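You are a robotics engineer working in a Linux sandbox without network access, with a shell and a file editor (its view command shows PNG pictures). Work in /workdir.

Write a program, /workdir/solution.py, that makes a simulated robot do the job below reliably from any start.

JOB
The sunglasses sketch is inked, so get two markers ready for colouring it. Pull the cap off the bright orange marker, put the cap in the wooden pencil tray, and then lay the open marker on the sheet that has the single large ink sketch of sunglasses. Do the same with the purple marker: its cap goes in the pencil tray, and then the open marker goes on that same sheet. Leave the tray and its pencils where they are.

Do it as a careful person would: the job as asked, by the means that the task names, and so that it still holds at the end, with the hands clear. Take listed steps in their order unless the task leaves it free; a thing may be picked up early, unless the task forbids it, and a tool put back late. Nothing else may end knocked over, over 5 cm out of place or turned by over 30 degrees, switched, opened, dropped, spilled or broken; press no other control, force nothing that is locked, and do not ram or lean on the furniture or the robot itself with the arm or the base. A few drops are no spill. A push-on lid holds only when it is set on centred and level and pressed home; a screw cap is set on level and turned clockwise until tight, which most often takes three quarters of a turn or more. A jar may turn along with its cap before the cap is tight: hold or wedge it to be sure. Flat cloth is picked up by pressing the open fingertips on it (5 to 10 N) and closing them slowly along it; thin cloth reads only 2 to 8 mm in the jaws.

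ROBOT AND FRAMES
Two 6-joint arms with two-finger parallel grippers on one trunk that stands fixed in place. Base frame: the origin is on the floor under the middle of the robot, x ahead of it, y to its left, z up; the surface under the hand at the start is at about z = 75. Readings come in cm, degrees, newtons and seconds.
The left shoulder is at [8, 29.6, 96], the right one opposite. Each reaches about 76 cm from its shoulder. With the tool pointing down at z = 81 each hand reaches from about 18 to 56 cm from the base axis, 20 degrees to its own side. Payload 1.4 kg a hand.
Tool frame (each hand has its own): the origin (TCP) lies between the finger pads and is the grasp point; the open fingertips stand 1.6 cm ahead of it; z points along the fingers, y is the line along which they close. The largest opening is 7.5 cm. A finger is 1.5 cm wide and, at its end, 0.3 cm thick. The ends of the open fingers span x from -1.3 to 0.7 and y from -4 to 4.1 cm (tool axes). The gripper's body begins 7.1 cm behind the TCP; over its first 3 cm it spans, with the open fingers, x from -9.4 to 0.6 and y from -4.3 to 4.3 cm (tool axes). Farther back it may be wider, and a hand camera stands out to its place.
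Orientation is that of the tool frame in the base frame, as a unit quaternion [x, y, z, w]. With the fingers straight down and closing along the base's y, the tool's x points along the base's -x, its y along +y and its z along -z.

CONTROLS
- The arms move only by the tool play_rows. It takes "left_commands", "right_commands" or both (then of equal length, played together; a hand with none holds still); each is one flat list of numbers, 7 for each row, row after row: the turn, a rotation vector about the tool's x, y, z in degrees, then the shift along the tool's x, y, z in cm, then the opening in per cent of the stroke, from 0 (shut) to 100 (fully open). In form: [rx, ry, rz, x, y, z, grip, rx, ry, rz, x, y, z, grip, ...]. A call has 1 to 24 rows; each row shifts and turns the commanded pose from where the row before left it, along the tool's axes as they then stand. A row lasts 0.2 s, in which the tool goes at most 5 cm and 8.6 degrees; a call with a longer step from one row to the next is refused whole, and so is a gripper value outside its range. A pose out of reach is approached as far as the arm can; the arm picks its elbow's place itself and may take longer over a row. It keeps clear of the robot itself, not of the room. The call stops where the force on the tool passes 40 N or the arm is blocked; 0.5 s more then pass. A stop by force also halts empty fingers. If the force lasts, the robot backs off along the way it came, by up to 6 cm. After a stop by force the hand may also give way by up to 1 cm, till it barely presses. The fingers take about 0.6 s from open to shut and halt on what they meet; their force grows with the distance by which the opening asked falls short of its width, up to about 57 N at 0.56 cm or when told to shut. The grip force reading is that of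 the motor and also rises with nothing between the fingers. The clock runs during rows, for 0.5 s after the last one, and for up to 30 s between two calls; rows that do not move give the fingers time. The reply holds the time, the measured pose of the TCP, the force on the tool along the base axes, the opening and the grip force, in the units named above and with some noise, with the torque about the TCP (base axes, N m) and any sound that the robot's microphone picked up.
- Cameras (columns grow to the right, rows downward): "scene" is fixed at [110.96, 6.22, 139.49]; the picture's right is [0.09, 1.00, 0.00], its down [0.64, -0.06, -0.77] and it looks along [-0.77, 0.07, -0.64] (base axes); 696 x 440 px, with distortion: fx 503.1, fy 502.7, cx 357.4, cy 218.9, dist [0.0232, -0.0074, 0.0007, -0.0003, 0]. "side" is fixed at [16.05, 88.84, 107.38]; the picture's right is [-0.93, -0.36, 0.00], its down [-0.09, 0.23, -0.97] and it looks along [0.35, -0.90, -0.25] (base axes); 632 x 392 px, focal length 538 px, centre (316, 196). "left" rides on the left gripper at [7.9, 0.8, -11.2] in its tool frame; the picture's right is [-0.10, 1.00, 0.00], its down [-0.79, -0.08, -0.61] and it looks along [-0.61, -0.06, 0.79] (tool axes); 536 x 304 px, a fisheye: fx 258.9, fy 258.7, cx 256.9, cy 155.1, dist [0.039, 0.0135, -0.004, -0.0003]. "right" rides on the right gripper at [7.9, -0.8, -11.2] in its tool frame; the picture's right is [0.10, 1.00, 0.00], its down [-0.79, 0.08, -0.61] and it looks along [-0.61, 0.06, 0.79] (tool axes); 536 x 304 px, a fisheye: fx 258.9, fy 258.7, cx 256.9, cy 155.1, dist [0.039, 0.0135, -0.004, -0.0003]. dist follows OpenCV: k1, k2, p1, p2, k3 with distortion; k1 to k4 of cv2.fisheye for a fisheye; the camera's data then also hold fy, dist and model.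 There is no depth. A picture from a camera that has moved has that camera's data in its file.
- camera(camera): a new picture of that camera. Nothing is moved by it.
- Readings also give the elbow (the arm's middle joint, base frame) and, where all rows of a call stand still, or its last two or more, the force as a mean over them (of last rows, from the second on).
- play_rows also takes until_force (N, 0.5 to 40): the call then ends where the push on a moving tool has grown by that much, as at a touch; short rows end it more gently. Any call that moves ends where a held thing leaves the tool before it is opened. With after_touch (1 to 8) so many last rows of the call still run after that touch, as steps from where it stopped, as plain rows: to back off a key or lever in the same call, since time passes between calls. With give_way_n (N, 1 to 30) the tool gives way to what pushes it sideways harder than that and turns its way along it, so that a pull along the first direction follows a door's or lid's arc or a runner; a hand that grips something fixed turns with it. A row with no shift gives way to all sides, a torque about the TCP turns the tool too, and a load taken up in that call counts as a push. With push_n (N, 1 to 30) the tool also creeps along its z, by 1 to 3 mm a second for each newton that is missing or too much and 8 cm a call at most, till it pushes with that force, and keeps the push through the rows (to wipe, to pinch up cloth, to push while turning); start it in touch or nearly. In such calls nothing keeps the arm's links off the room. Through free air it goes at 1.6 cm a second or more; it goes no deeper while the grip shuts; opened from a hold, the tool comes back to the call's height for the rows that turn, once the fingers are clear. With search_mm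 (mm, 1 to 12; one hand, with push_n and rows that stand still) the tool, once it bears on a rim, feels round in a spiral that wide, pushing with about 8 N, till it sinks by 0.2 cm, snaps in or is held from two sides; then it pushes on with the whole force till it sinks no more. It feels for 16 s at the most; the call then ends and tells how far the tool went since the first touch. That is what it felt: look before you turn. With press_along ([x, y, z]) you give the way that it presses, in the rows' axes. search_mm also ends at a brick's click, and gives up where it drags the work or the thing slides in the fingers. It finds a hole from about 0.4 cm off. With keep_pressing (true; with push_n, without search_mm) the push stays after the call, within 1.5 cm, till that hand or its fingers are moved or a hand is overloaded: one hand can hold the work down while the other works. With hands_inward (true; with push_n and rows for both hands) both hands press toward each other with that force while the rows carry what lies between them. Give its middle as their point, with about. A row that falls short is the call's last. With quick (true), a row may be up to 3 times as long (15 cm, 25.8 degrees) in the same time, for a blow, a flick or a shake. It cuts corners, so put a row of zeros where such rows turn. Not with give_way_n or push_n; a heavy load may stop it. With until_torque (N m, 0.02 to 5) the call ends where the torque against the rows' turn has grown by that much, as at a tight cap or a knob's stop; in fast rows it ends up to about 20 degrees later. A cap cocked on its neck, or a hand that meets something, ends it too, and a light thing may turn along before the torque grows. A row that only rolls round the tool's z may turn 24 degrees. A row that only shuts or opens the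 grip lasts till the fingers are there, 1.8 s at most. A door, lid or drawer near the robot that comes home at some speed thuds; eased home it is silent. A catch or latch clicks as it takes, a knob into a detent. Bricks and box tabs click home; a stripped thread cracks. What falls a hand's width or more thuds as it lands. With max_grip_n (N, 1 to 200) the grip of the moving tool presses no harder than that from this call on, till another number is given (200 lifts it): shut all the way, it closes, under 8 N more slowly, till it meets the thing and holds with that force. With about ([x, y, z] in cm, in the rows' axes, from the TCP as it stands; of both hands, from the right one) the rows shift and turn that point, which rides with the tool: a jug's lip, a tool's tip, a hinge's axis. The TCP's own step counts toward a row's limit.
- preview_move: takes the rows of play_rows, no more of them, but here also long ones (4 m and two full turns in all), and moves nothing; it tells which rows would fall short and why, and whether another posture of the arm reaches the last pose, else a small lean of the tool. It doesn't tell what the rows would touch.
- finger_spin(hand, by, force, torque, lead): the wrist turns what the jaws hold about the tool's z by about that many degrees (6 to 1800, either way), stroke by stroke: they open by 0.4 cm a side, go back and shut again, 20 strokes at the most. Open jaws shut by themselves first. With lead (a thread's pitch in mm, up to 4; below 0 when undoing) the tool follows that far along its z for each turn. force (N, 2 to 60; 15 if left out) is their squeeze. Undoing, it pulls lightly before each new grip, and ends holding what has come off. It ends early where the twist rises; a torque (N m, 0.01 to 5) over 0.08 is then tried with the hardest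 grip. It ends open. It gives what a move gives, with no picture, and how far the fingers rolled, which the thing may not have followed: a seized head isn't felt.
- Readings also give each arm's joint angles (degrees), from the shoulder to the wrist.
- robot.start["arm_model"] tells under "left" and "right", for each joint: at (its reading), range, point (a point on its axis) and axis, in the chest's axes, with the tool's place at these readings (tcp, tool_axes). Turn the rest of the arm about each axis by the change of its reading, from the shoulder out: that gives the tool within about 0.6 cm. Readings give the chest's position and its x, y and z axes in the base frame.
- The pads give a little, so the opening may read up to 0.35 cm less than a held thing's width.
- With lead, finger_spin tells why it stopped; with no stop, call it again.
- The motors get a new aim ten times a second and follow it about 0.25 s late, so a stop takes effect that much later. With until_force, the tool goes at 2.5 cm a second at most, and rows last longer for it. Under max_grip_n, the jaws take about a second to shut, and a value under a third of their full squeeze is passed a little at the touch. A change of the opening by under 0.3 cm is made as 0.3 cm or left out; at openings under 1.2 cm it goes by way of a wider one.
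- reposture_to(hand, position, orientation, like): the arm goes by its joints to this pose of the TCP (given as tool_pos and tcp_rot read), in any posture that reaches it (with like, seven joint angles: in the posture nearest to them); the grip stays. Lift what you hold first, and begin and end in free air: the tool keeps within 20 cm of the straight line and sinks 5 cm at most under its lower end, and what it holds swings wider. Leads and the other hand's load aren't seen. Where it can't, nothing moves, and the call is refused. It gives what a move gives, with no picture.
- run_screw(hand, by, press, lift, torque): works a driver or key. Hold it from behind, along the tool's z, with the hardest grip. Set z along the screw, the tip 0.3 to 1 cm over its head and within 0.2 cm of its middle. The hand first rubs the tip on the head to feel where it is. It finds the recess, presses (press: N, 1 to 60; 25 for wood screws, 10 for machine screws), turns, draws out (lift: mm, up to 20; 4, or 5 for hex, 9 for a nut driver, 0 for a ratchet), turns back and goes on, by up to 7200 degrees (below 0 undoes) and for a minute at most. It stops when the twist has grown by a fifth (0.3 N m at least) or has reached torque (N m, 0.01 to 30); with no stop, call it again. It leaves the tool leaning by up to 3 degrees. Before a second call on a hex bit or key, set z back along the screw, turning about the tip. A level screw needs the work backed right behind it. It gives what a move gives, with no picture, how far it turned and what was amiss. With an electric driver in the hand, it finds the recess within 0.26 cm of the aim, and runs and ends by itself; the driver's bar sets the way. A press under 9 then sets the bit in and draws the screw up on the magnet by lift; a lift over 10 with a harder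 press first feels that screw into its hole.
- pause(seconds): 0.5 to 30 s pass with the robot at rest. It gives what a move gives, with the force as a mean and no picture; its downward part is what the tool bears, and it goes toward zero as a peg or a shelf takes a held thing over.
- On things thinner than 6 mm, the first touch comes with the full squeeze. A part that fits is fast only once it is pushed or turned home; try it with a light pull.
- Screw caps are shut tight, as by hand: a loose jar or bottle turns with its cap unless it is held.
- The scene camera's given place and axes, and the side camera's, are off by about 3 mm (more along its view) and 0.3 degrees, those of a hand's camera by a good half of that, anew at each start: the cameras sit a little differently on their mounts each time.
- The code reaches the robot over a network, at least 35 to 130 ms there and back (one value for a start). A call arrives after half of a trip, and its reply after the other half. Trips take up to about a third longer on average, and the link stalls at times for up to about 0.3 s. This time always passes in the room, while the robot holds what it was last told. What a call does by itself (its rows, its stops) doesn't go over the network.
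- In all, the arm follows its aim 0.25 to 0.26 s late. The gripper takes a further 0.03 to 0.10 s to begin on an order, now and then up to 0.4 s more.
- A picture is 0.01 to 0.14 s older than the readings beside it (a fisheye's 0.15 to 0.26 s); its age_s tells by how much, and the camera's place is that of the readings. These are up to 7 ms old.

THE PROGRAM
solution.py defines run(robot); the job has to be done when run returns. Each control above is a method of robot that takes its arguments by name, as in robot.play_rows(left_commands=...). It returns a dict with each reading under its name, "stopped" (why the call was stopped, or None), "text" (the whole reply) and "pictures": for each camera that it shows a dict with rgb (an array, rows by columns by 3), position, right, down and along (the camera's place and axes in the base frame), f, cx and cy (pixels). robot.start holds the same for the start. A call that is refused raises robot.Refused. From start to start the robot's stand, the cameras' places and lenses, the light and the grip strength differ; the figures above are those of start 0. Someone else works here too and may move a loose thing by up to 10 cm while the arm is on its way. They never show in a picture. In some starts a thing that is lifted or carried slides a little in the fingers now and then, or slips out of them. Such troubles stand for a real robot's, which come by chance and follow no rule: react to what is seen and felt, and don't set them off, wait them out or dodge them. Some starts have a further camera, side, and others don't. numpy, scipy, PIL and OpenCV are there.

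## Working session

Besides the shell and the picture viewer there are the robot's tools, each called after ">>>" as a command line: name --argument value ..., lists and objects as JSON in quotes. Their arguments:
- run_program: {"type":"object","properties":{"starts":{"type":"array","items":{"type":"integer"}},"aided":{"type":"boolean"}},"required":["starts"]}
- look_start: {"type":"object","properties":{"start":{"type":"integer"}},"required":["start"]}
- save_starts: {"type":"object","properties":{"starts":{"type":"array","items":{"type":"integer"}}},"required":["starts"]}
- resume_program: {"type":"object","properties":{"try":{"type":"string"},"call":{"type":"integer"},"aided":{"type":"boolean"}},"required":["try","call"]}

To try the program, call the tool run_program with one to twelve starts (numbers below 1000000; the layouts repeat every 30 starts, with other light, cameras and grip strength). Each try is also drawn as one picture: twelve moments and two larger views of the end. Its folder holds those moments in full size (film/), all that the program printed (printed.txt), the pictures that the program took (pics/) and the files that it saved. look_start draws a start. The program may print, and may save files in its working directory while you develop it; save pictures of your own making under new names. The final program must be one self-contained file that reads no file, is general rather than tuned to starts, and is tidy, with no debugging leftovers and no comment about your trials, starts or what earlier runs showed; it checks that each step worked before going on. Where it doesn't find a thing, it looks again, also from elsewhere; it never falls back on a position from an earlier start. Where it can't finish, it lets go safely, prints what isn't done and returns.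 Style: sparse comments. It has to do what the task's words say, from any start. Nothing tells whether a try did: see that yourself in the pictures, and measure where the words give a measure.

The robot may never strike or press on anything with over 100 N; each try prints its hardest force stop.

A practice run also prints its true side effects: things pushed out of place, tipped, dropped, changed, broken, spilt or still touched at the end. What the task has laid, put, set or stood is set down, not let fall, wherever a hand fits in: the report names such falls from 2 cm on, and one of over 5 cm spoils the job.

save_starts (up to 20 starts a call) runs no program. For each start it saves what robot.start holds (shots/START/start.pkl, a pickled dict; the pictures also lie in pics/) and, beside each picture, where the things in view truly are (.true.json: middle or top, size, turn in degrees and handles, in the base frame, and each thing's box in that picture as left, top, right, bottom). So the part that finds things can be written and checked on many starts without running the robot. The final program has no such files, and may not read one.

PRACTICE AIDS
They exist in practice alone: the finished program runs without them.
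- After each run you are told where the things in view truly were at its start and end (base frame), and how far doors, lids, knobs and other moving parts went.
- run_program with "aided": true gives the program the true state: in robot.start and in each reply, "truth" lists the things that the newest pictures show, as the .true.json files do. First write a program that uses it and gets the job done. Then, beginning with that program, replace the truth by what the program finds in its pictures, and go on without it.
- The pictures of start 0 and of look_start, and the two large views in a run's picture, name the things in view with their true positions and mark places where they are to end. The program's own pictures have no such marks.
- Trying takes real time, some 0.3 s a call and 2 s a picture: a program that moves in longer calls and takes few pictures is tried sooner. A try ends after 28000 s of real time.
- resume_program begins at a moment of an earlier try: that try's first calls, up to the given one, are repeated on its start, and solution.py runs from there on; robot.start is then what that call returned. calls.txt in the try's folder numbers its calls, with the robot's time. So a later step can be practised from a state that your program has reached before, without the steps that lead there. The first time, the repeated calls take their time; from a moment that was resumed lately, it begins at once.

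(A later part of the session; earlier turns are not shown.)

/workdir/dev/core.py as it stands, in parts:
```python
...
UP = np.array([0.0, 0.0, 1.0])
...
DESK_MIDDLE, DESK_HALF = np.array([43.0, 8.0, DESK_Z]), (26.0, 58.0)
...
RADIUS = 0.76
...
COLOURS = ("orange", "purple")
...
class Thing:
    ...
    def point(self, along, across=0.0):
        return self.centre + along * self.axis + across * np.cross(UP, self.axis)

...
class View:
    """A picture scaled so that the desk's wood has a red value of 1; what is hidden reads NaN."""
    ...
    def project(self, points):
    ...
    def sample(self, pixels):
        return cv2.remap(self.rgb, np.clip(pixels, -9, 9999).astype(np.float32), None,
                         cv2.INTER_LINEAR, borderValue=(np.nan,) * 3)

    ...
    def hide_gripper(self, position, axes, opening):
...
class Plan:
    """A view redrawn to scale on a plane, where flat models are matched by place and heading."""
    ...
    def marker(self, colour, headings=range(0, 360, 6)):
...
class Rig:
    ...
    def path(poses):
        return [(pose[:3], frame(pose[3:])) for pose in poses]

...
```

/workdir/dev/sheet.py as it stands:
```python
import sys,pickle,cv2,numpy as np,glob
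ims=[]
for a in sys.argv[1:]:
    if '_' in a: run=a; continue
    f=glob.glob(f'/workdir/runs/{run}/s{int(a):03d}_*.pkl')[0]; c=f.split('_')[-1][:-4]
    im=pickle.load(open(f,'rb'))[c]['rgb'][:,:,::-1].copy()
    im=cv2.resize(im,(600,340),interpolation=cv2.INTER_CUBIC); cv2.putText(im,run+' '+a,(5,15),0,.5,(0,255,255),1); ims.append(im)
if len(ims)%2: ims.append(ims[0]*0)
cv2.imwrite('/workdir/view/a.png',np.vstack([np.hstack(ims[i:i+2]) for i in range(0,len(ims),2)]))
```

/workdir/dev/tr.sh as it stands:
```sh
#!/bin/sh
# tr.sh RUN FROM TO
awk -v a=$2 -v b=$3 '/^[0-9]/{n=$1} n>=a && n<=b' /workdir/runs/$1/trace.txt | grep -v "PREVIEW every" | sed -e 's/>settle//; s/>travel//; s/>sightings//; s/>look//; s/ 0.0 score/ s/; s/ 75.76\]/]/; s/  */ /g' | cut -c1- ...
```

```bash
cd /workdir && dev/tr.sh 012_start15 1 125 210; python dev/sheet.py 012_start15 28 51 68 89 106
```

```text
1 CAM scene take>survey
 tray [42.8 -8.05 76.5 ] 0.6 s 0.69
 sheet [42.62 34.89 75. ] 27.8 s 0.79
 marker orange [45.9 15.4 ] -0.6 s 0.9
 marker purple [32.15 6.6 ] -179.4 s 0.96
2 3.5 take>make_room>park R[30.02, -36.06, 91.99][0, 0, 0] w7.5 F[4, -1, 1]
4 7.2 take>home_in L[41.7, 15.41, 83.87][-1, 0, 0] w7.5 F[-6, 3, -1]
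5 CAM left take>home_in
 marker orange [46.15 15.93] -3.1 s 0.97
6 8.6 take>home_in L[43.96, 15.78, 79.67][-3, 0, 0] w7.5 F[-3, 0, 0]
7 9.6 take>home_in L[44.16, 16.11, 79.66][-3, 0, 0] w7.5 F[-5, 0, -1]
8 CAM left take>home_in
 marker orange [46.5 16.2 ] -1.2 s 0.98
9 10.7 take>close_on>grip>play L[44.42, 16.08, 79.62][-3, 0, 0] w3.32 F[2, -1, 1]
10 12.1 take>close_on>lower L[44.79, 16.22, 77.66][-2, 0, 0] w3.32 F[4, -1, 1]
11 13.1 take>close_on>lower L[44.6, 16.35, 77.2][-1, 0, 0] w3.32 F[-1, 0, 1]
12 14.0 take>close_on>lower L[44.62, 16.26, 76.85][-1, 0, 0] w3.32 F[2, -1, 1]
13 15.0 take>close_on>lower L[44.63, 16.26, 76.66][-1, 0, 0] w3.32 F[2, -1, 4]
14 16.0 take>close_on>lower L[44.61, 16.24, 76.65][-1, 0, 0] w3.32 F[2, 0, 3]
15 17.1 take>close_on>lower L[44.64, 16.28, 76.64][-1, 0, 0] w3.32 F[6, -3, 5]
16 18.0 take>close_on>lower L[44.61, 16.24, 76.66][-1, 0, 0] w3.32 F[2, -1, 3]
17 19.0 take>close_on>grip>play L[44.58, 16.34, 76.66][-1, 0, 0] w1.46 F[1, 0, 2]
18 20.4 take>close_on>rise L[43.8, 16.61, 79.46][-1, 1, -2] w1.46 F[-1, 0, -1]
19 21.6 take>close_on>rise L[44.61, 16.37, 80.7][-1, 0, 0] w1.43 F[0, 0, -3]
20 23.8 uncap L[38.26, 0.72, 81.29][0, -50, 2] w1.43 F[4, -2, -1]
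21 24.8 uncap L[37.72, 0.57, 81.2][0, -50, 1] w1.43 F[2, 0, -1]
22 27.9 uncap>reach_for_cap R[45.85, -7.68, 87.46][2, 50, 2] w5.61 F[-3, -1, 1]
23 29.1 uncap>reach_for_cap R[45.97, -3.78, 84.39][1, 51, 0] w5.61 F[-4, -1, 2]
24 CAM right uncap>reach_for_cap
 capped_end orange [39.65 0.16 80.94] 0.7 0.02 score 0.54
 fit_rod [39.79 0.96 80.4 ] 2.3 0.02 score 0.91
25 30.9 uncap>reach_for_cap R[46.26, -1.02, 82.38][2, 50, 2] w4.9 F[-2, -1, 1]
26 CAM right uncap>reach_for_cap
 capped_end orange [40.18 1.16 80.62] 1.2 -0.01 score 0.66
 fit_rod [39.63 1.09 80.53] 2.6 0.02 score 0.9
27 32.4 uncap>reach_for_cap R[46.13, 0.73, 81.25][5, 50, 4] w4.09 F[-6, -1, 1]
28 CAM right uncap>reach_for_cap
 capped_end orange [40.21 1.31 80.77] 1.4 -0.0 score 0.73
 fit_rod [39.53 1.07 80.73] 2.5 0.02 score 0.98
29 33.7 uncap>grip>play R[46.08, 0.79, 81.33][5, 50, 4] w1.4 F[-4, -1, 1]
30 34.7 uncap>pull_apart>play L[37.52, 0.51, 81.21][0, -50, 0] w1.43 F[10, -1, -2] R[46.34, 0.54, 81.3][4, 50, 4] w1.4 F[-5, -1, 2]
31 35.7 uncap>pull_apart>play L[37.34, 0.6, 81.27][1, -50, -1] w1.43 F[3, 0, -2] R[46.27, 0.51, 81.39][4, 50, 3] w1.4 F[-9, -2, 1]
32 36.7 uncap>pull_apart>play L[37.18, 0.64, 81.64][1, -50, -1] w1.43 F[8, -1, -4] R[46.25, 0.49, 81.62][4, 50, 3] w1.4 F[-9, -1, 0]
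33 37.7 uncap>pull_apart>play L[37.1, 0.63, 81.74][2, -50, -2] w1.43 F[12, -1, -6] R[46.24, 0.5, 81.67][3, 50, 2] w1.4 F[-11, -1, 0]
34 38.9 uncap>pull_apart>play L[37.0, 0.7, 82.09][2, -49, -2] w1.43 F[11, 0, -3] R[46.26, 0.55, 82.01][3, 50, 2] w1.4 F[1, -1, -3]
35 40.3 uncap>pull_apart>play L[30.95, 0.61, 82.26][11, -47, -21] w1.43 F[-1, 0, 1] R[52.26, -0.28, 84.3][14, 48, 23] w0.0 F[0, 0, 0] stopped: stopped in row 2 (right hand): the held thing left the tool; the co
SETBACK the orange cap slipped out of the fingers
36 41.5 uncap>grip>play R[52.26, -0.32, 84.29][14, 48, 23] w4.12 F[-2, -1, -1]
37 42.9 uncap>part_hands R[51.15, -5.47, 88.17][14, 48, 23] w4.12 F[4, 1, -1]
38 45.9 uncap>part_hands L[35.74, 11.13, 80.62][0, 0, 0] w1.43 F[-1, 1, -2] R[35.95, -14.05, 86.06][0, 1, 0] w4.12 F[3, 1, 0]
39 48.2 uncap>park R[29.71, -36.06, 91.9][0, -1, 0] w7.5 F[2, 0, -1]
40 50.4 uncap L[38.1, 0.4, 81.44][-2, -49, 2] w1.43 F[0, 0, 0]
41 51.4 uncap L[37.49, 0.59, 80.95][0, -50, 0] w1.43 F[-1, -1, 2]
42 54.6 uncap>reach_for_cap R[45.73, -7.86, 87.29][1, 50, 1] w5.61 F[-4, 0, 1]
43 55.8 uncap>reach_for_cap R[45.95, -3.99, 84.16][0, 51, 0] w5.61 F[-3, -1, 1]
44 CAM right uncap>reach_for_cap
 capped_end orange [39.61 0.2 80.71] -0.1 -0.0 score 0.57
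 fit_rod [39.55 1.09 79.97] 1.2 0.02 score 0.91
45 57.5 uncap>reach_for_cap R[45.78, -0.87, 81.84][2, 50, 1] w4.9 F[-5, -2, 1]
46 CAM right uncap>reach_for_cap
 capped_end orange [39.94 1.42 80.37] -0.8 -0.02 score 0.67
 fit_rod [39.23 0.87 80.38] 2.3 0.02 score 0.91
47 58.8 uncap>reach_for_cap R[46.04, 0.7, 81.41][4, 50, 4] w4.09 F[0, 0, 2]
48 59.8 uncap>reach_for_cap R[45.59, 0.46, 80.83][4, 50, 3] w4.09 F[-3, -1, 1]
49 60.8 uncap>reach_for_cap R[45.56, 0.44, 80.84][4, 50, 3] w4.09 F[-2, -1, 1]
50 61.8 uncap>reach_for_cap R[45.5, 0.47, 80.85][3, 50, 2] w4.09 F[-3, -1, 1]
51 CAM right uncap>reach_for_cap
 capped_end orange [39.82 1.08 80.62] 1.1 -0.0 score 0.79
 fit_rod [39.2 0.96 80.47] 2.1 0.02 score 0.97
52 62.9 uncap>reach_for_cap R[45.55, 0.51, 80.94][3, 50, 2] w4.09 F[2, 0, -1]
53 63.9 uncap>grip>play R[45.49, 0.62, 81.07][3, 50, 2] w1.4 F[-2, -1, 1]
54 65.0 uncap>pull_apart>play L[37.15, 0.48, 80.88][0, -50, 0] w1.43 F[6, -2, -2] R[45.67, 0.44, 81.03][3, 50, 2] w1.4 F[-3, 0, 0]
55 66.0 uncap>pull_apart>play L[36.89, 0.56, 81.06][1, -50, -1] w1.43 F[10, -3, -3] R[45.55, 0.45, 81.12][2, 49, 1] w1.4 F[4, 1, -3]
56 67.1 uncap>pull_apart>play L[33.62, 0.77, 81.16][8, -49, -13] w1.43 F[2, 0, 1] R[48.84, 0.18, 82.51][8, 49, 12] w0.0 F[1, 0, -2] stopped: stopped in row 2 (right hand): the held thing left the tool; the comm
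SETBACK the orange cap slipped out of the fingers
57 68.3 uncap>grip>play R[48.69, 0.2, 82.44][8, 49, 12] w4.09 F[-1, 0, 0]
58 69.7 uncap>part_hands R[48.22, -5.05, 86.37][8, 48, 12] w4.09 F[2, 1, -1]
59 72.2 uncap>part_hands L[35.82, 10.99, 80.71][0, 0, 0] w1.43 F[0, 1, -1] R[36.13, -14.1, 86.04][1, 1, 0] w4.09 F[4, 1, 0]
60 74.6 uncap>park R[29.97, -36.0, 91.97][-1, 0, 0] w7.47 F[2, -1, -1]
61 76.8 uncap L[37.89, 0.5, 81.19][-1, -50, 2] w1.43 F[-1, 0, 2]
62 80.0 uncap>reach_for_cap R[45.79, -7.63, 87.87][2, 50, 2] w5.58 F[-2, -1, 2]
63 81.2 uncap>reach_for_cap R[45.95, -4.11, 84.14][0, 50, 0] w5.58 F[-4, -2, 2]
64 CAM right uncap>reach_for_cap
 capped_end orange [39.76 0.14 81.02] 0.1 0.02 score 0.51
 fit_rod [39.97 0.89 80.38] 2.3 0.04 score 0.86
65 82.9 uncap>reach_for_cap R[46.48, -0.99, 82.65][5, 50, 4] w4.87 F[-3, -2, 2]
66 CAM right uncap>reach_for_cap
 capped_end orange [40.34 1.23 80.78] 0.3 s 0.65
 fit_rod [39.67 0.82 80.71] 3.0 0.05 score 0.92
67 84.3 uncap>reach_for_cap R[46.08, 0.48, 81.65][7, 50, 5] w4.09 F[-3, -2, 1]
68 CAM right uncap>reach_for_cap
 capped_end orange [40.25 1.04 80.96] 1.9 0.03 score 0.67
 fit_rod [39.58 0.92 80.78] 2.8 0.05 score 0.97
69 85.6 uncap>grip>play R[46.21, 0.59, 81.73][7, 50, 5] w1.4 F[1, -1, 1]
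70 86.6 uncap>pull_apart>play L[37.5, 0.47, 81.11][-1, -49, 1] w1.43 F[2, 0, 0] R[46.33, 0.39, 81.59][6, 50, 5] w1.4 F[-9, -1, 2]
71 87.7 uncap>pull_apart>play L[37.36, 0.51, 81.13][-1, -50, 0] w1.43 F[5, -1, -2] R[46.34, 0.38, 81.64][6, 50, 5] w1.4 F[-4, 0, 0]
72 88.9 uncap>pull_apart>play L[37.25, 0.5, 81.25][0, -50, -1] w1.43 F[7, -1, -2] R[46.34, 0.32, 81.73][6, 49, 5] w1.4 F[2, 2, -2]
73 89.8 uncap>pull_apart>play L[37.1, 0.62, 81.55][0, -49, -2] w1.43 F[5, -2, 0] R[46.27, 0.35, 81.87][5, 49, 4] w1.4 F[-8, -1, -2]
74 90.8 uncap>pull_apart>play L[37.02, 0.62, 81.88][0, -49, -2] w1.43 F[12, -2, -5] R[46.32, 0.37, 82.17][5, 49, 4] w1.4 F[-10, -1, -2]
75 91.8 uncap>pull_apart>play L[37.02, 0.62, 82.28][1, -49, -2] w1.43 F[16, -3, -4] R[46.37, 0.37, 82.56][5, 49, 4] w1.4 F[-8, 0, -2]
76 92.8 uncap>pull_apart>play L[36.92, 0.68, 82.5][1, -49, -2] w1.43 F[15, -1, -3] R[46.37, 0.4, 82.76][5, 49, 4] w1.4 F[-12, -1, -2]
77 94.4 uncap>pull_apart>play L[29.5, 1.1, 82.65][14, -45, -27] w1.43 F[1, -1, 0] R[54.35, -0.83, 86.24][19, 46, 31] w0.0 F[-1, 0, 0] stopped: stopped in row 2 (right hand): the held thing left the tool; the co
SETBACK the orange cap slipped out of the fingers
78 95.5 uncap>grip>play R[54.34, -0.81, 86.24][19, 46, 30] w4.19 F[-1, -1, -1]
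79 96.9 uncap>part_hands R[52.78, -5.82, 89.99][18, 46, 30] w4.19 F[5, 1, -1]
80 100.1 uncap>part_hands L[35.95, 11.14, 80.76][0, 0, -1] w1.43 F[-2, 1, -1] R[35.98, -14.34, 86.06][0, 1, 1] w4.19 F[2, 1, 0]
81 102.5 uncap>park R[29.84, -36.06, 91.82][0, 0, -1] w7.47 F[2, 0, 1]
82 104.6 uncap L[37.62, 0.41, 81.12][-2, -50, 2] w1.43 F[0, -2, 2]
83 107.6 uncap>reach_for_cap R[45.95, -7.73, 87.78][2, 50, 2] w5.67 F[-8, -1, 0]
84 108.8 uncap>reach_for_cap R[45.69, -4.36, 84.51][1, 50, 0] w5.67 F[-4, -1, 0]
85 CAM right uncap>reach_for_cap
 capped_end orange [39.69 0.03 80.96] 0.1 0.04 score 0.55
 fit_rod [39.67 0.92 80.2 ] 1.7 0.06 score 0.91
86 110.6 uncap>reach_for_cap R[45.96, -0.97, 82.44][6, 50, 5] w4.87 F[-4, -2, 2]
87 CAM right uncap>reach_for_cap
 capped_end orange [40.03 1.24 80.59] -0.3 0.02 score 0.69
 fit_rod [39.39 0.73 80.63] 2.5 0.06 score 0.94
88 111.9 uncap>reach_for_cap R[45.74, 0.24, 81.41][6, 50, 4] w4.19 F[-5, -2, 1]
89 CAM right uncap>reach_for_cap
 capped_end orange [39.97 0.95 80.9 ] 1.3 0.03 score 0.7
 fit_rod [39.3 0.72 80.74] 2.6 0.06 score 0.98
90 113.3 uncap>grip>play R[45.81, 0.4, 81.57][6, 50, 4] w1.4 F[1, -1, 1]
91 114.5 uncap>pull_apart>play L[37.35, 0.31, 81.06][-2, -50, 2] w1.43 F[8, -2, -3] R[46.04, 0.2, 81.54][6, 50, 5] w1.4 F[-5, 0, 2]
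92 115.5 uncap>pull_apart>play L[37.21, 0.32, 81.05][-2, -50, 1] w1.43 F[6, -2, -2] R[46.07, 0.14, 81.54][6, 50, 5] w1.4 F[-9, -2, 0]
93 116.5 uncap>pull_apart>play L[37.11, 0.36, 81.39][-1, -50, 1] w1.43 F[7, -1, -3] R[46.11, 0.16, 81.84][5, 49, 4] w1.4 F[-5, 0, -1]
94 117.5 uncap>pull_apart>play L[36.96, 0.44, 81.61][-1, -49, -1] w1.43 F[11, -2, -4] R[46.05, 0.19, 81.93][5, 50, 4] w1.4 F[-9, 0, -2]
95 118.5 uncap>pull_apart>play L[36.84, 0.53, 81.9][0, -49, -1] w1.43 F[12, -2, -4] R[46.01, 0.27, 82.18][5, 50, 4] w1.4 F[-13, -1, -3]
96 119.5 uncap>pull_apart>play L[36.85, 0.56, 82.2][0, -49, -1] w1.43 F[14, -2, -5] R[46.14, 0.3, 82.55][5, 49, 4] w1.4 F[-5, 1, -2]
97 120.5 uncap>pull_apart>play L[36.8, 0.55, 82.4][0, -49, -1] w1.43 F[14, -3, -3] R[46.16, 0.23, 82.74][5, 49, 4] w1.4 F[-1, 2, -3]
98 121.5 uncap>pull_apart>play L[36.82, 0.6, 82.87][0, -49, -1] w1.43 F[14, -1, -2] R[46.31, 0.27, 83.27][6, 49, 5] w1.4 F[-2, 2, -4]
99 122.5 uncap>pull_apart>play L[28.48, 1.26, 83.13][15, -45, -29] w1.43 F[2, 0, -2] R[55.25, -1.28, 87.43][21, 46, 34] w1.4 F[9, 1, -2] heard: pop
100 123.9 uncap>part_hands R[55.5, -8.06, 87.63][21, 45, 35] w1.4 F[5, 2, -1]
101 127.3 uncap>part_hands L[35.86, 10.93, 80.77][0, -1, -1] w1.43 F[-3, 1, -1] R[37.97, -11.0, 81.54][1, 1, 0] w1.4 F[-7, -4, 0]
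102 CAM scene stow>find>survey
 tray [42.89 -7.99 76.5 ] -1.2 s 0.39
 sheet [42.56 34.82 75. ] 27.8 s 0.79
 marker purple [25.73 6.65] 161.0 s 0.26
104 129.2 stow R[40.07, -8.97, 80.96][-1, 0, 0] w1.4 F[-5, -3, 1]
105 CAM scene stow>survey
 tray [42.86 -7.92 76.5 ] -1.2 s 0.4
 sheet [42.57 34.86 75. ] 27.8 s 0.79
 marker purple [28.3 6.5 ] 173.4 s 0.27
106 CAM right stow
 tray [43.52 -7.4 76.5 ] 0.9 s 0.42
107 131.4 stow R[40.06, -8.57, 80.14][0, 0, 0] w1.4 F[-2, -1, 2]
108 132.6 stow>release>lower R[40.29, -8.41, 79.02][1, 0, 0] w1.4 F[0, -1, 3]
109 133.6 stow>release>lower R[40.07, -8.51, 78.6][1, 0, 0] w1.4 F[1, 0, 0]
110 134.6 stow>release>lower R[40.07, -8.45, 78.29][1, 0, 0] w1.4 F[1, 0, 1]
111 135.6 stow>release>lower R[40.06, -8.44, 78.05][1, 0, 0] w1.4 F[-1, -1, 1]
112 136.5 stow>release>grip>play R[40.04, -8.45, 77.99][1, 0, 0] w2.39 F[1, -1, 1]
113 138.1 stow>release>rise R[39.53, -8.72, 81.43][1, -1, -2] w2.39 F[2, 1, -2]
114 139.1 stow>release>rise R[39.95, -8.47, 82.87][1, 0, 0] w2.39 F[-1, -2, -1]
116 140.3 stow>inspect R[37.16, -7.93, 86.21][0, 0, 1] w7.47 F[6, 3, 0]
117 CAM right stow>inspect
 tray [43.44 -7.15 76.5 ] 1.2 s 0.72
 cap orange [40.24 -8.49] 0.0 s 0.82
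118 143.6 lay>park R[29.8, -35.98, 92.02][0, 0, 0] w7.47 F[-1, 1, -1]
119 CAM scene lay>find>survey
 tray [42.83 -7.99 76.5 ] -0.6 s 0.4
 sheet [42.56 34.82 75. ] 27.8 s 0.79
 marker purple [27.51 6.6 ] 171.1 s 0.28
 cap orange [49.6 -7.85] 0.0 s 0.45
121 147.1 lay L[39.67, 36.24, 81.18][28, 0, 1] w1.43 F[-2, 0, 1]
122 CAM left lay
 sheet [38.98 32.45 75. ] 32.0 s 0.55
123 CAM scene lay>find>survey
 tray [42.6 -8.11 76.5 ] 0.6 s 0.66
 sheet [42.57 34.86 75. ] 27.8 s 0.64
 marker purple [40.39 19.83] -155.4 s 0.28
 cap orange [38.95 -9.4 ] -1.9 s 0.64
124 150.0 lay>release>lower L[39.77, 36.62, 78.1][28, 0, 0] w1.43 F[0, -2, 2]
125 151.0 lay>release>lower L[39.61, 36.61, 77.65][28, 0, 0] w1.43 F[-1, -1, 1]
```

View /workdir/view/a.png

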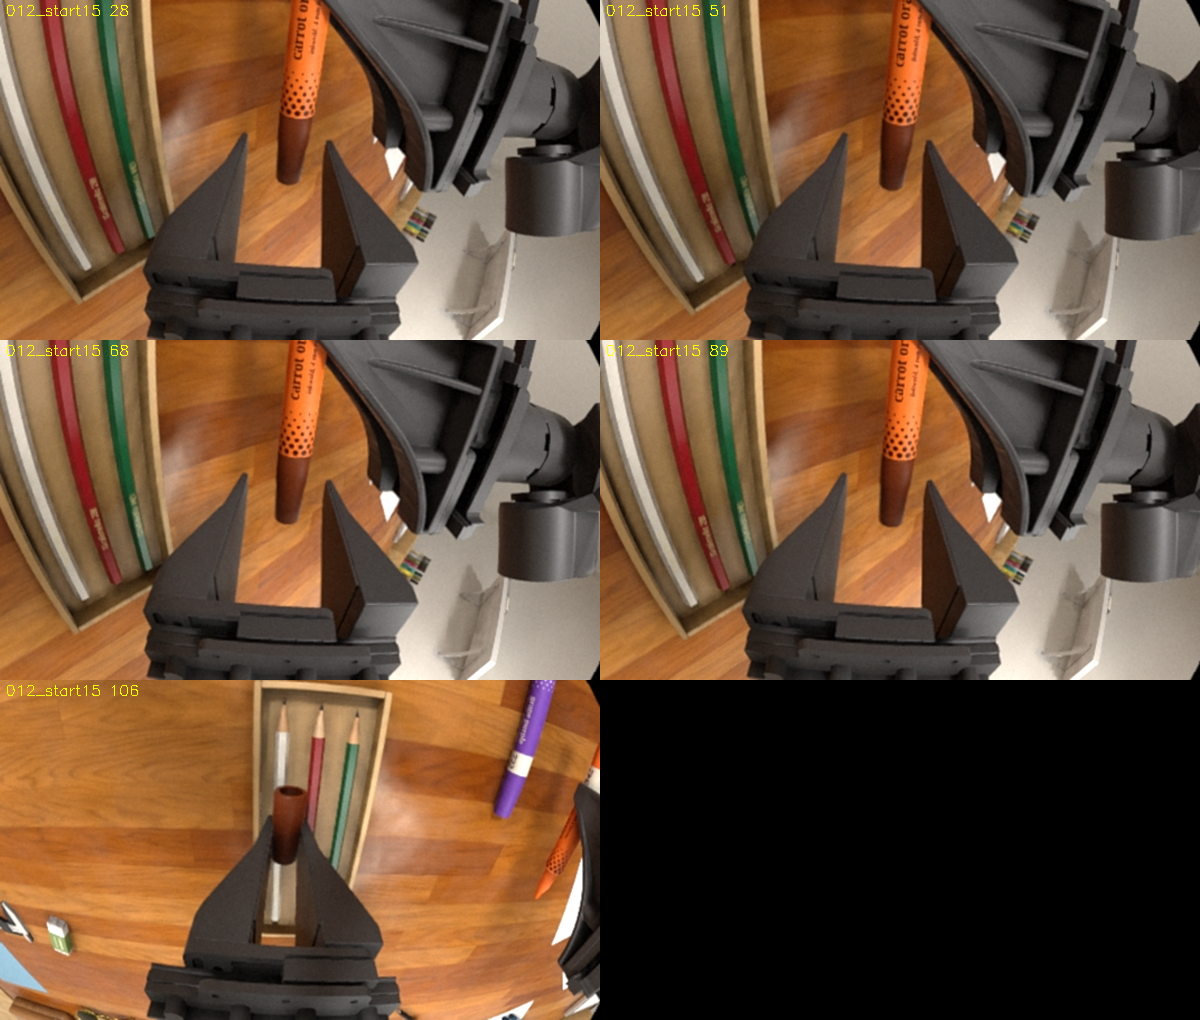

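```bash
cd /workdir && grep -h -n "SETBACK" runs/012_start*/trace.txt /dev/null -H | cut -c1-150; for s in 18 20; do n=$(grep -B1 SETBACK runs/012_start$s/trace.txt | head -1 | cut -d' ' -f1); echo == $s; dev/tr.sh 012_start$s $((n-13)) $((n+16)) 170; done
```

```text
runs/012_start13/trace.txt:25:SETBACK the fingers missed the orange marker
runs/012_start15/trace.txt:48:SETBACK the orange cap slipped out of the fingers
runs/012_start15/trace.txt:76:SETBACK the orange cap slipped out of the fingers
runs/012_start15/trace.txt:104:SETBACK the orange cap slipped out of the fingers
runs/012_start18/trace.txt:140:SETBACK the purple marker slipped out of the fingers
runs/012_start20/trace.txt:25:SETBACK the orange marker slipped out of the fingers
== 18
80 CAM left take>home_in
 marker purple [32.88 -4.43] -178.1 s 0.97
81 85.4 take>home_in L[33.67, -4.57, 79.84][2, 0, 0] w7.48 F[-4, 4, 1]
82 86.3 take>home_in L[33.85, -4.31, 79.49][2, 0, 0] w7.48 F[-5, 5, 0]
83 CAM left take>home_in
 marker purple [32.83 -4.17] -179.4 s 0.91
84 87.4 take>close_on>grip>play L[33.84, -4.29, 79.49][2, 0, 0] w3.26 F[-7, 7, 1]
85 88.7 take>close_on>lower L[34.19, -4.56, 77.68][1, -1, 1] w3.26 F[0, -1, 2]
86 89.7 take>close_on>lower L[34.03, -4.38, 77.31][1, 0, 0] w3.26 F[-1, 0, 2]
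87 90.6 take>close_on>lower L[33.87, -4.19, 76.97][0, 0, 0] w3.26 F[-3, 2, 1]
88 91.6 take>close_on>lower L[33.88, -4.23, 76.93][0, 0, 0] w3.26 F[0, 0, 3]
89 92.5 take>close_on>lower L[33.87, -4.23, 76.9][0, 0, 0] w3.26 F[-3, 2, 3]
90 93.5 take>close_on>lower L[33.87, -4.25, 76.96][0, 0, 0] w3.26 F[4, -3, 1]
91 94.4 take>close_on>grip>play L[33.87, -4.29, 76.92][0, 0, 0] w1.46 F[-2, 2, 2]
92 95.8 take>close_on>rise L[33.4, -3.71, 79.23][1, 1, -1] w1.43 F[0, -1, -2]
93 97.5 take>close_on>rise L[33.9, -4.24, 80.95][0, 0, 0] w0.0 F[1, 0, -1] stopped: stopped in row 3 (left hand): the held thing left the tool; the commanded pose is now 
SETBACK the purple marker slipped out of the fingers
94 98.6 work>grip>play L[33.92, -4.23, 80.95][0, 0, 0] w3.3 F[1, -1, 1]
95 CAM scene take>survey
 tray [ 42.67 -18.64 76.5 ] 0.0 s 0.46
 sheet [42.09 24.17 75. ] 27.6 s 0.64
 marker orange [39.94 26.55] 26.9 s 0.98
 marker purple [32.35 -0.85] -178.1 s 0.95
 marker orange [39.94 26.55] 26.9 s 0.98
 cap orange [ 40.5 -18.65 ] 163.8 s 0.57
97 101.2 take>home_in L[31.17, -0.97, 83.18][1, 0, -1] w7.51 F[3, -4, 0]
98 CAM left take>home_in
 marker purple [33.67 -1.08] -176.9 s 0.97
99 102.5 take>home_in L[34.51, -0.98, 80.5][4, -1, 1] w7.51 F[-2, 1, 1]
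100 103.4 take>home_in L[34.81, -1.01, 79.48][3, 0, 0] w7.51 F[-4, 4, 0]
101 CAM left take>home_in
 marker purple [33.32 -1.05] -179.4 s 0.91
102 105.0 take>close_on>grip>play L[34.92, -1.15, 79.43][3, 0, 0] w3.33 F[-1, 0, 0]
103 106.3 take>close_on>lower L[34.61, -1.04, 77.69][1, 0, 0] w3.33 F[0, 0, 2]
104 107.3 take>close_on>lower L[34.48, -0.91, 77.25][1, 0, 0] w3.33 F[-1, 1, 1]
105 108.2 take>close_on>lower L[34.58, -1.03, 77.02][1, 0, 0] w3.33 F[0, 1, 1]
106 109.2 take>close_on>lower L[34.57, -1.06, 76.86][1, 0, 0] w3.33 F[3, -2, 4]
107 110.1 take>close_on>lower L[34.56, -1.07, 76.83][1, 0, 0] w3.33 F[-1, 0, 4]
108 111.1 take>close_on>lower L[34.56, -1.09, 76.82][1, 0, 0] w3.33 F[4, -2, 6]
109 112.0 take>close_on>lower L[34.55, -1.06, 76.88][1, 0, 0] w3.33 F[5, -2, 3]
== 20
5 CAM left take>home_in
 marker orange [46.3 4.87] 0.0 s 0.98
6 5.8 take>home_in L[44.17, 5.16, 79.76][0, 0, 0] w7.51 F[-6, 4, 0]
7 6.8 take>home_in L[44.38, 4.86, 79.44][0, 0, 0] w7.51 F[-6, 4, 0]
8 CAM left take>home_in
 marker orange [46.4 5.13] 0.0 s 0.98
9 8.1 take>close_on>grip>play L[44.41, 4.81, 79.4][0, 0, 0] w3.33 F[9, -4, 1]
10 9.5 take>close_on>lower L[44.46, 4.75, 77.75][0, 0, 0] w3.33 F[-1, 1, 2]
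11 10.5 take>close_on>lower L[44.36, 4.85, 77.33][0, 0, 0] w3.33 F[0, -1, 2]
12 11.4 take>close_on>lower L[44.2, 4.96, 76.8][0, 0, -1] w3.33 F[-6, 3, 2]
13 12.6 take>close_on>lower L[44.3, 5.01, 76.77][0, 0, 0] w3.33 F[1, -1, 3]
14 13.5 take>close_on>lower L[44.33, 5.02, 76.75][0, 0, 0] w3.33 F[2, -2, 4]
15 14.5 take>close_on>lower L[44.33, 5.03, 76.78][0, 0, 0] w3.33 F[3, -1, 3]
16 15.4 take>close_on>grip>play L[44.44, 4.78, 76.73][0, -1, 0] w1.46 F[2, -2, 2]
17 16.8 take>close_on>rise L[43.84, 5.07, 79.05][0, 0, -2] w1.46 F[1, -1, -2]
18 18.6 take>close_on>rise L[44.39, 4.88, 80.83][0, 0, 0] w0.0 F[-1, 0, 0] stopped: stopped in row 3 (left hand): the held thing left the tool; the commanded pose is now 
SETBACK the orange marker slipped out of the fingers
19 19.5 work>grip>play L[44.37, 4.87, 80.84][0, 0, 0] w3.3 F[-1, 0, -1]
20 CAM scene take>survey
 tray [ 42.94 -17.5 76.5 ] -0.6 s 0.8
 sheet [43.26 25.19 75. ] 27.1 s 0.98
 marker orange [66.57 60.95] -29.0 s 0.62
 marker purple [31.6 -4.62] 174.0 s 0.23
21 PREVIEW left hand would fall short: row 3, 4, 5, 6, 7, 8, 9, 10, 11, 12, 13, 14, 15, 16, 17, 18 (row 3: the arm can't take that pose from this posture; short 
22 PREVIEW left hand would fall short: row 4, 5, 6, 7, 8, 9, 10, 11, 12, 13, 14, 15, 16, 17, 18 (row 4: the arm can't take that pose from this posture; short by 
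23 PREVIEW left hand would fall short: row 5, 6, 7, 8, 9, 10, 11, 12, 13, 14, 15, 16, 17, 18 (row 5: the arm can't take that pose from this posture; short by 6.6
24 PREVIEW left hand would fall short: row 3, 4, 5, 6, 7, 8, 9, 10, 11, 12, 13, 14, 15, 16, 17, 18 (row 3: joint 4 at its end (1 is at the shoulder); short by 8.
25 22.0 take>park>rise L[44.1, 5.13, 82.07][0, 0, -1] w3.3 F[0, 0, -2]
26 25.1 take>park L[30.17, 36.07, 91.93][0, 0, 1] w7.51 F[6, 1, 2]
27 CAM scene take>survey
 tray [ 42.94 -17.5 76.5 ] -0.6 s 0.81
 sheet [43.27 25.24 75. ] 27.1 s 0.99
 marker orange [45.77 5.7 ] -1.2 s 0.95
 marker purple [32.15 -2.45] 180.0 s 0.97
29 29.4 take>home_in L[41.76, 5.52, 84.29][-1, -1, 0] w7.51 F[2, -2, 1]
30 CAM left take>home_in
 marker orange [46.25 4.28] -0.6 s 0.98
31 30.6 take>home_in L[44.54, 4.02, 79.74][-1, 0, 0] w7.51 F[-7, 4, 0]
32 31.6 take>home_in L[44.08, 4.37, 79.21][-1, 0, -1] w7.51 F[4, -3, 0]
33 32.8 take>home_in L[43.99, 4.44, 79.18][-1, 0, -1] w7.51 F[-4, 3, -1]
34 33.7 take>home_in L[44.13, 4.39, 79.19][-1, 0, 0] w7.51 F[3, -1, -1]
```

```bash
cd /workdir && for r in runs/011_* runs/012_*; do echo -n "$(basename $r): "; grep -B1 "uncap>grip>play" $r/trace.txt | grep -v "^--" >/dev/null; awk '/fit_rod/{l=$0} /uncap>grip>play/{if(l){gsub(/ +/," ",l); sub(/ fit_rod/,"",l); sub(/score/,"s",l); printf "%s |", l; l=""}}' $r/trace.txt; echo; done; cat dev/util.py; cat dev/t14.py; cat dev/t4.py
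```

```text
011_start10:  [39.55 -0.05 81.27] -5.4 0.03 s 0.8 | [43.73 -0.42 81.46] -177.7 0.01 s 1.0 |
011_start11:  [41.07 2.03 78.84] -1.0 -0.03 s 0.8 | [44.87 0.38 79.16] -178.5 0.07 s 0.99 |
011_start12:  [39.61 2.6 79.47] -3.9 0.08 s 0.8 | [43.44 0.93 81.16] -176.5 -0.02 s 1.0 |
012_start13:  [40.28 0.88 78.91] 4.8 -0.04 s 0.96 | [43.52 0.61 79.05] -177.3 0.08 s 1.0 |
012_start14:  [39.19 0.99 80.46] 0.5 -0.05 s 0.98 | [43.84 0.41 80.22] 178.9 0.03 s 1.0 |
012_start15:  [39.53 1.07 80.73] 2.5 0.02 s 0.98 | [39.2 0.96 80.47] 2.1 0.02 s 0.97 | [39.58 0.92 80.78] 2.8 0.05 s 0.97 | [39.3 0.72 80.74] 2.6 0.06 s 0.98 | [44.49 1.46 81.16] -177.5 -0.03 s 1.0 |
012_start16:  [38.4 1.47 82.14] -1.6 -0.04 s 0.95 | [43.63 0.99 82.29] 178.0 0.0 s 1.0 |
012_start17:  [39.93 0.14 80.47] 5.1 -0.09 s 0.98 | [44.68 -0. 80.44] -176.5 0.05 s 1.0 |
012_start18:  [39.25 0.71 81.61] 0.9 -0.04 s 0.96 | [43.49 0.39 81.19] 178.1 0.02 s 1.0 |
012_start19:  [39.97 -0.01 81.62] -1.1 -0.15 s 0.97 | [44.9 -0.64 79.49] 175.6 0.1 s 1.0 |
012_start20:  [39.68 -0.06 80.55] 1.0 -0.05 s 0.98 | [44.35 0.03 80.15] -178.3 0.04 s 1.0 |
import numpy as np, cv2, pickle, json, glob
def project(pic, P):
    P=np.asarray(P,float); d=P-np.asarray(pic['position'])
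    x=d@np.asarray(pic['right']); y=d@np.asarray(pic['down']); z=d@np.asarray(pic['along'])
    k=pic.get('dist'); m=pic.get('model')
    if m=='fisheye':
        r=np.hypot(x,y)+1e-9; t=np.arctan2(r,z); t2=t*t
        s=t*(1+t2*(k[0]+t2*(k[1]+t2*(k[2]+t2*k[3]))))/r
        a,b=x*s,y*s
    else:
        z=np.maximum(z,1e-3); a,b=x/z,y/z
        if k is not None:
            r2=np.minimum(a*a+b*b,2); g=1+r2*(k[0]+r2*(k[1]+r2*k[4]))
            a,b=a*g+2*k[2]*a*b+k[3]*(r2+2*a*a), b*g+k[2]*(r2+2*b*b)+2*k[3]*a*b
    return np.stack([pic['f']*a+pic['cx'],pic.get('fy',pic['f'])*b+pic['cy']],-1)
def truth(s):
    T={}
    for f in glob.glob(f'/workdir/shots/{s}/pics/*.true.json'):
        for t in json.load(open(f))['things']:
            if 'centre' in t: T[t['name']]=t
    return T
def start(s): return pickle.load(open(f'/workdir/shots/{s}/start.pkl','rb'))
def top(pic,z=75,x0=15,x1=75,y0=-40,y1=60,ppc=6):
    X,Y=np.meshgrid(np.arange(x0,x1,1/ppc),np.arange(y0,y1,1/ppc),indexing='ij')
    uv=project(pic,np.stack([X,Y,np.full_like(X,z)],-1)).astype(np.float32)
    return cv2.remap(pic['rgb'],uv[...,0],uv[...,1],cv2.INTER_LINEAR)
import sys,io,contextlib,inspect; sys.path.insert(0,'dev')
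with contextlib.redirect_stdout(io.StringIO()): from t13 import *
import t13
src=inspect.getsource(core.fit_rod)
for feat in ('colours','np.log(colours)*.5','np.sqrt(colours)*1.4'):
 for lum in (.3,.6,.8):
  for first in (0,2.5):
    s=src.replace('change = colours[:, 8:]',f'colours={feat}; change = colours[:, 8:]').replace('0.6 * change',f'{lum} * change').replace('    pivot =',f'    first={first}; pivot =')
    g=dict(vars(core)); exec(s,g); t13.fit_rod=g['fit_rod']; E=t13.test(3)
    ref=E[:,2:].mean(1,keepdims=True)
    print(feat,lum,first,E.mean(0),E.std(0),(E-ref).std(0)[:2])
import sys,os,time; sys.path.insert(0,'dev')
from util import start,truth
from p_vision import *
np.set_printoptions(precision=2,suppress=True,linewidth=170)
S=sorted(int(s) for s in os.listdir('shots')); D={}; cam=sys.argv[1]; tm={}
for s in S:
    d=start(s);T=truth(s); v=View(d['pictures'][cam])
    if cam in('left','right'): v.hide_gripper(np.array(d[cam+'_tool_pos']),Rotation.from_quat(d[cam+'_tcp_rot']).as_matrix(),7.5)
    for k,n,z,f,h,per in (('o','carrot orange marker',.75,lambda p:p.marker('orange'),0,360),('p','grape purple marker',.75,lambda p:p.marker('purple'),180,360),('t','pencil tray',1.5,Plan.tray,0,180),('s','sunglasses sketch',0,Plan.sheet,27,180),('oc','carrot orange marker cap',.75,lambda p:p.cap('orange'),0,180),('pc','grape purple marker cap',.75,lambda p:p.cap('purple'),0,180)):
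        t0=time.time(); t=f(Plan(v,DESK_MIDDLE+z*UP,DESK_HALF)); tm[k]=time.time()-t0
        e=(t.centre-T[n]['centre'])[:2]; a=(t.heading-h+per/2)%per-per/2
        D.setdefault(k,[]).append([*e,a,t.score,s])
for k,v in D.items():
    v=np.array(v); ok=(np.hypot(v[:,0],v[:,1])<(2 if cam=='scene' else 7))&(abs(v[:,2])<20)
    print(k,'%.2fs'%tm[k],ok.sum(),'mean',v[ok,:3].mean(0),'sd',v[ok,:3].std(0),'scores',np.sort(v[ok,3])[:4],np.median(v[ok,3]).round(2),'BAD',v[~ok][np.argsort(-v[~ok,3])[:3]].round(2).tolist())
```

```bash
cd /workdir && cat > dev/t15.py <<'E'
import sys,glob,pickle; sys.path.insert(0,'dev')
import core; from core import *
np.set_printoptions(precision=2,suppress=True,linewidth=170)
def load(f):
    d=pickle.load(open(f,'rb')); c=f.split('_')[-1][:-4]; v=View(d[c]); r=d['r']
    for h in ('left','right'):
        if c in (h,'scene'): v.hide_gripper(np.array(r[h+'_tool_pos']),Rotation.from_quat(r[h+'_tcp_rot']).as_matrix(),r[h+'_width'])
    return v,c,d
def one(f):
    v,c,d=load(f); out=[]
    if 'reach_for' in d['who']: return out
    for col in COLOURS:
        t=Plan(v,DESK_MIDDLE+RADIUS*UP,DESK_HALF).marker(col)
        rgb=np.nanmedian(v.sample(v.project(np.array([[t.point(a) for a in (-6.7,-5.8,-4.8,-1.4,-.5,.4,1.3,2.2)]])))[0],0)
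        out.append((f[9:-4],c,col,t.centre[:2],round(t.heading),float(t.score),rgb))
    return out
if __name__=='__main__':
    from multiprocessing import Pool
    import warnings; warnings.simplefilter('ignore')
    R=sum(Pool(4).map(one,sorted(glob.glob('runs/01[12]_*/s*.pkl'))),[]); pickle.dump(R,open('/tmp/t15.pkl','wb')); print(len(R))
E
nproc; time python dev/t15.py; python - <<'E'
import pickle,numpy as np
np.set_printoptions(precision=2,suppress=True,linewidth=170)
R=pickle.load(open('/tmp/t15.pkl','rb'))
for col in ('orange','purple'):
  for cam in ('scene','left','right'):
    good=[];bad=[]
    for f,c,k,p,h,s,rgb in R:
        if k!=col or c!=cam or s<.45: continue
        n=int(f.split('/')[0][5:]); 
        ok=(abs(p[0]-46.5)<3 and 2<p[1]<21 and abs(h)<12 and col=='orange') or (col=='purple' and abs(p[0]-32.5)<3 and -7<p[1]<12 and abs(h)>165) or (30<p[0]<52 and 17<p[1]<44 and abs((h-27+90)%180-90)<25)
        (good if ok else bad).append((f,p,h,s,np.array([rgb[0],rgb[0]/rgb[1],rgb[1]/rgb[2],rgb[2]])))
    if good: G=np.array([g[4] for g in good]); print(col,cam,len(good),'r r/g g/b b: min',G.min(0),'med',np.median(G,0),'max',G.max(0))
    for b in sorted(bad,key=lambda b:-b[3])[:5]: print('    ',len(bad),b[0],b[1],b[2],round(b[3],2),b[4])
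E
```

```text
2
544
orange scene 70 r r/g g/b b: min [1.24 1.6  1.62 0.26] med [1.61 1.99 2.03 0.4 ] max [1.84 2.16 2.29 0.6 ]
     45 start14/s057_scene [ 44.5  -12.08] 180 0.75 [0.62 3.59 1.2  0.14]
     45 start15/s123_scene [44.05 -8.3 ] 180 0.74 [0.8  2.24 1.25 0.29]
     45 start14/s039_scene [ 44.5  -12.15] 180 0.73 [0.69 2.67 1.15 0.22]
     45 start13/s018_scene [ 43.83 -17.52] 177 0.71 [0.83 2.51 1.14 0.29]
     45 start13/s141_scene [ 43.85 -17.97] -176 0.71 [0.9  2.44 1.09 0.34]
orange left 100 r r/g g/b b: min [0.76 1.72 0.43 0.17] med [1.65 2.1  2.23 0.35] max [2.11 2.32 3.02 1.02]
     1 start18/s140_left [29.5 27.7] 0 0.55 [0.64 1.73 0.41 0.91]
orange right 23 r r/g g/b b: min [0.58 1.68 0.48 0.13] med [1.13 2.1  2.18 0.24] max [1.62 2.38 2.98 0.72]
     19 start12/s114_right [ 60.25 -39.4 ] -37 0.65 [1.15 1.45 1.83 0.43]
     19 start15/s191_right [44.9 41.4] -118 0.65 [1.26 1.92 1.76 0.37]
     19 start11/s126_right [44.12 32.13] -124 0.62 [0.97 1.89 1.34 0.38]
     19 start13/s145_right [ 57.82 -48.3 ] -37 0.6 [1.1  1.39 1.73 0.46]
     19 start12/s125_right [46.7 42.1] -126 0.6 [0.91 1.5  1.44 0.42]
purple scene 55 r r/g g/b b: min [0.51 1.41 0.45 0.65] med [0.79 1.51 0.48 1.09] max [0.86 1.61 0.52 1.16]
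     18 start18/s064_scene [38.05 -3.68] 1 0.74 [0.68 1.55 0.5  0.87]
     18 start16/s043_scene [37.55 -2.98] 5 0.69 [0.63 1.57 0.46 0.87]
     18 start16/s056_scene [37.55 -2.98] 5 0.69 [0.64 1.55 0.47 0.87]
     18 start16/s040_scene [37.55 -2.98] 5 0.69 [0.6  1.59 0.45 0.84]
     18 start18/s132_scene [34.4   7.48] -1 0.6 [0.5  1.69 0.45 0.66]
purple left 70 r r/g g/b b: min [0.58 1.39 0.39 0.78] med [0.78 1.6  0.45 1.07] max [0.92 1.86 0.61 1.26]
     13 start15/s176_left [27.23  8.1 ] 0 0.81 [0.69 1.81 0.4  0.95]
     13 start14/s109_left [26.93  8.  ] 2 0.8 [0.74 1.72 0.41 1.05]
     13 start18/s140_left [29.95 27.93] 1 0.74 [0.58 1.83 0.38 0.84]
     13 start18/s136_left [26.25  8.  ] 2 0.74 [0.73 1.74 0.4  1.04]
     13 start17/s005_left [37.65  1.97] 6 0.6 [0.79 1.52 0.51 1.02]
purple right 35 r r/g g/b b: min [0.57 1.34 0.4  0.58] med [0.78 1.54 0.47 1.06] max [0.92 1.82 0.9  1.44]
     4 start17/s122_right [38.79 16.38] 11 0.9 [0.67 1.5  0.4  1.11]
     4 start19/s120_right [42.25 15.5 ] 1 0.69 [0.73 1.8  0.52 0.78]
     4 start11/s126_right [33.37 17.02] 178 0.65 [0.72 1.62 0.48 0.91]
     4 start14/s119_right [35.55 15.85] -123 0.56 [0.52 1.42 0.47 0.78]
real	1m7.170s
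user	2m5.307s
sys	0m7.178s
```

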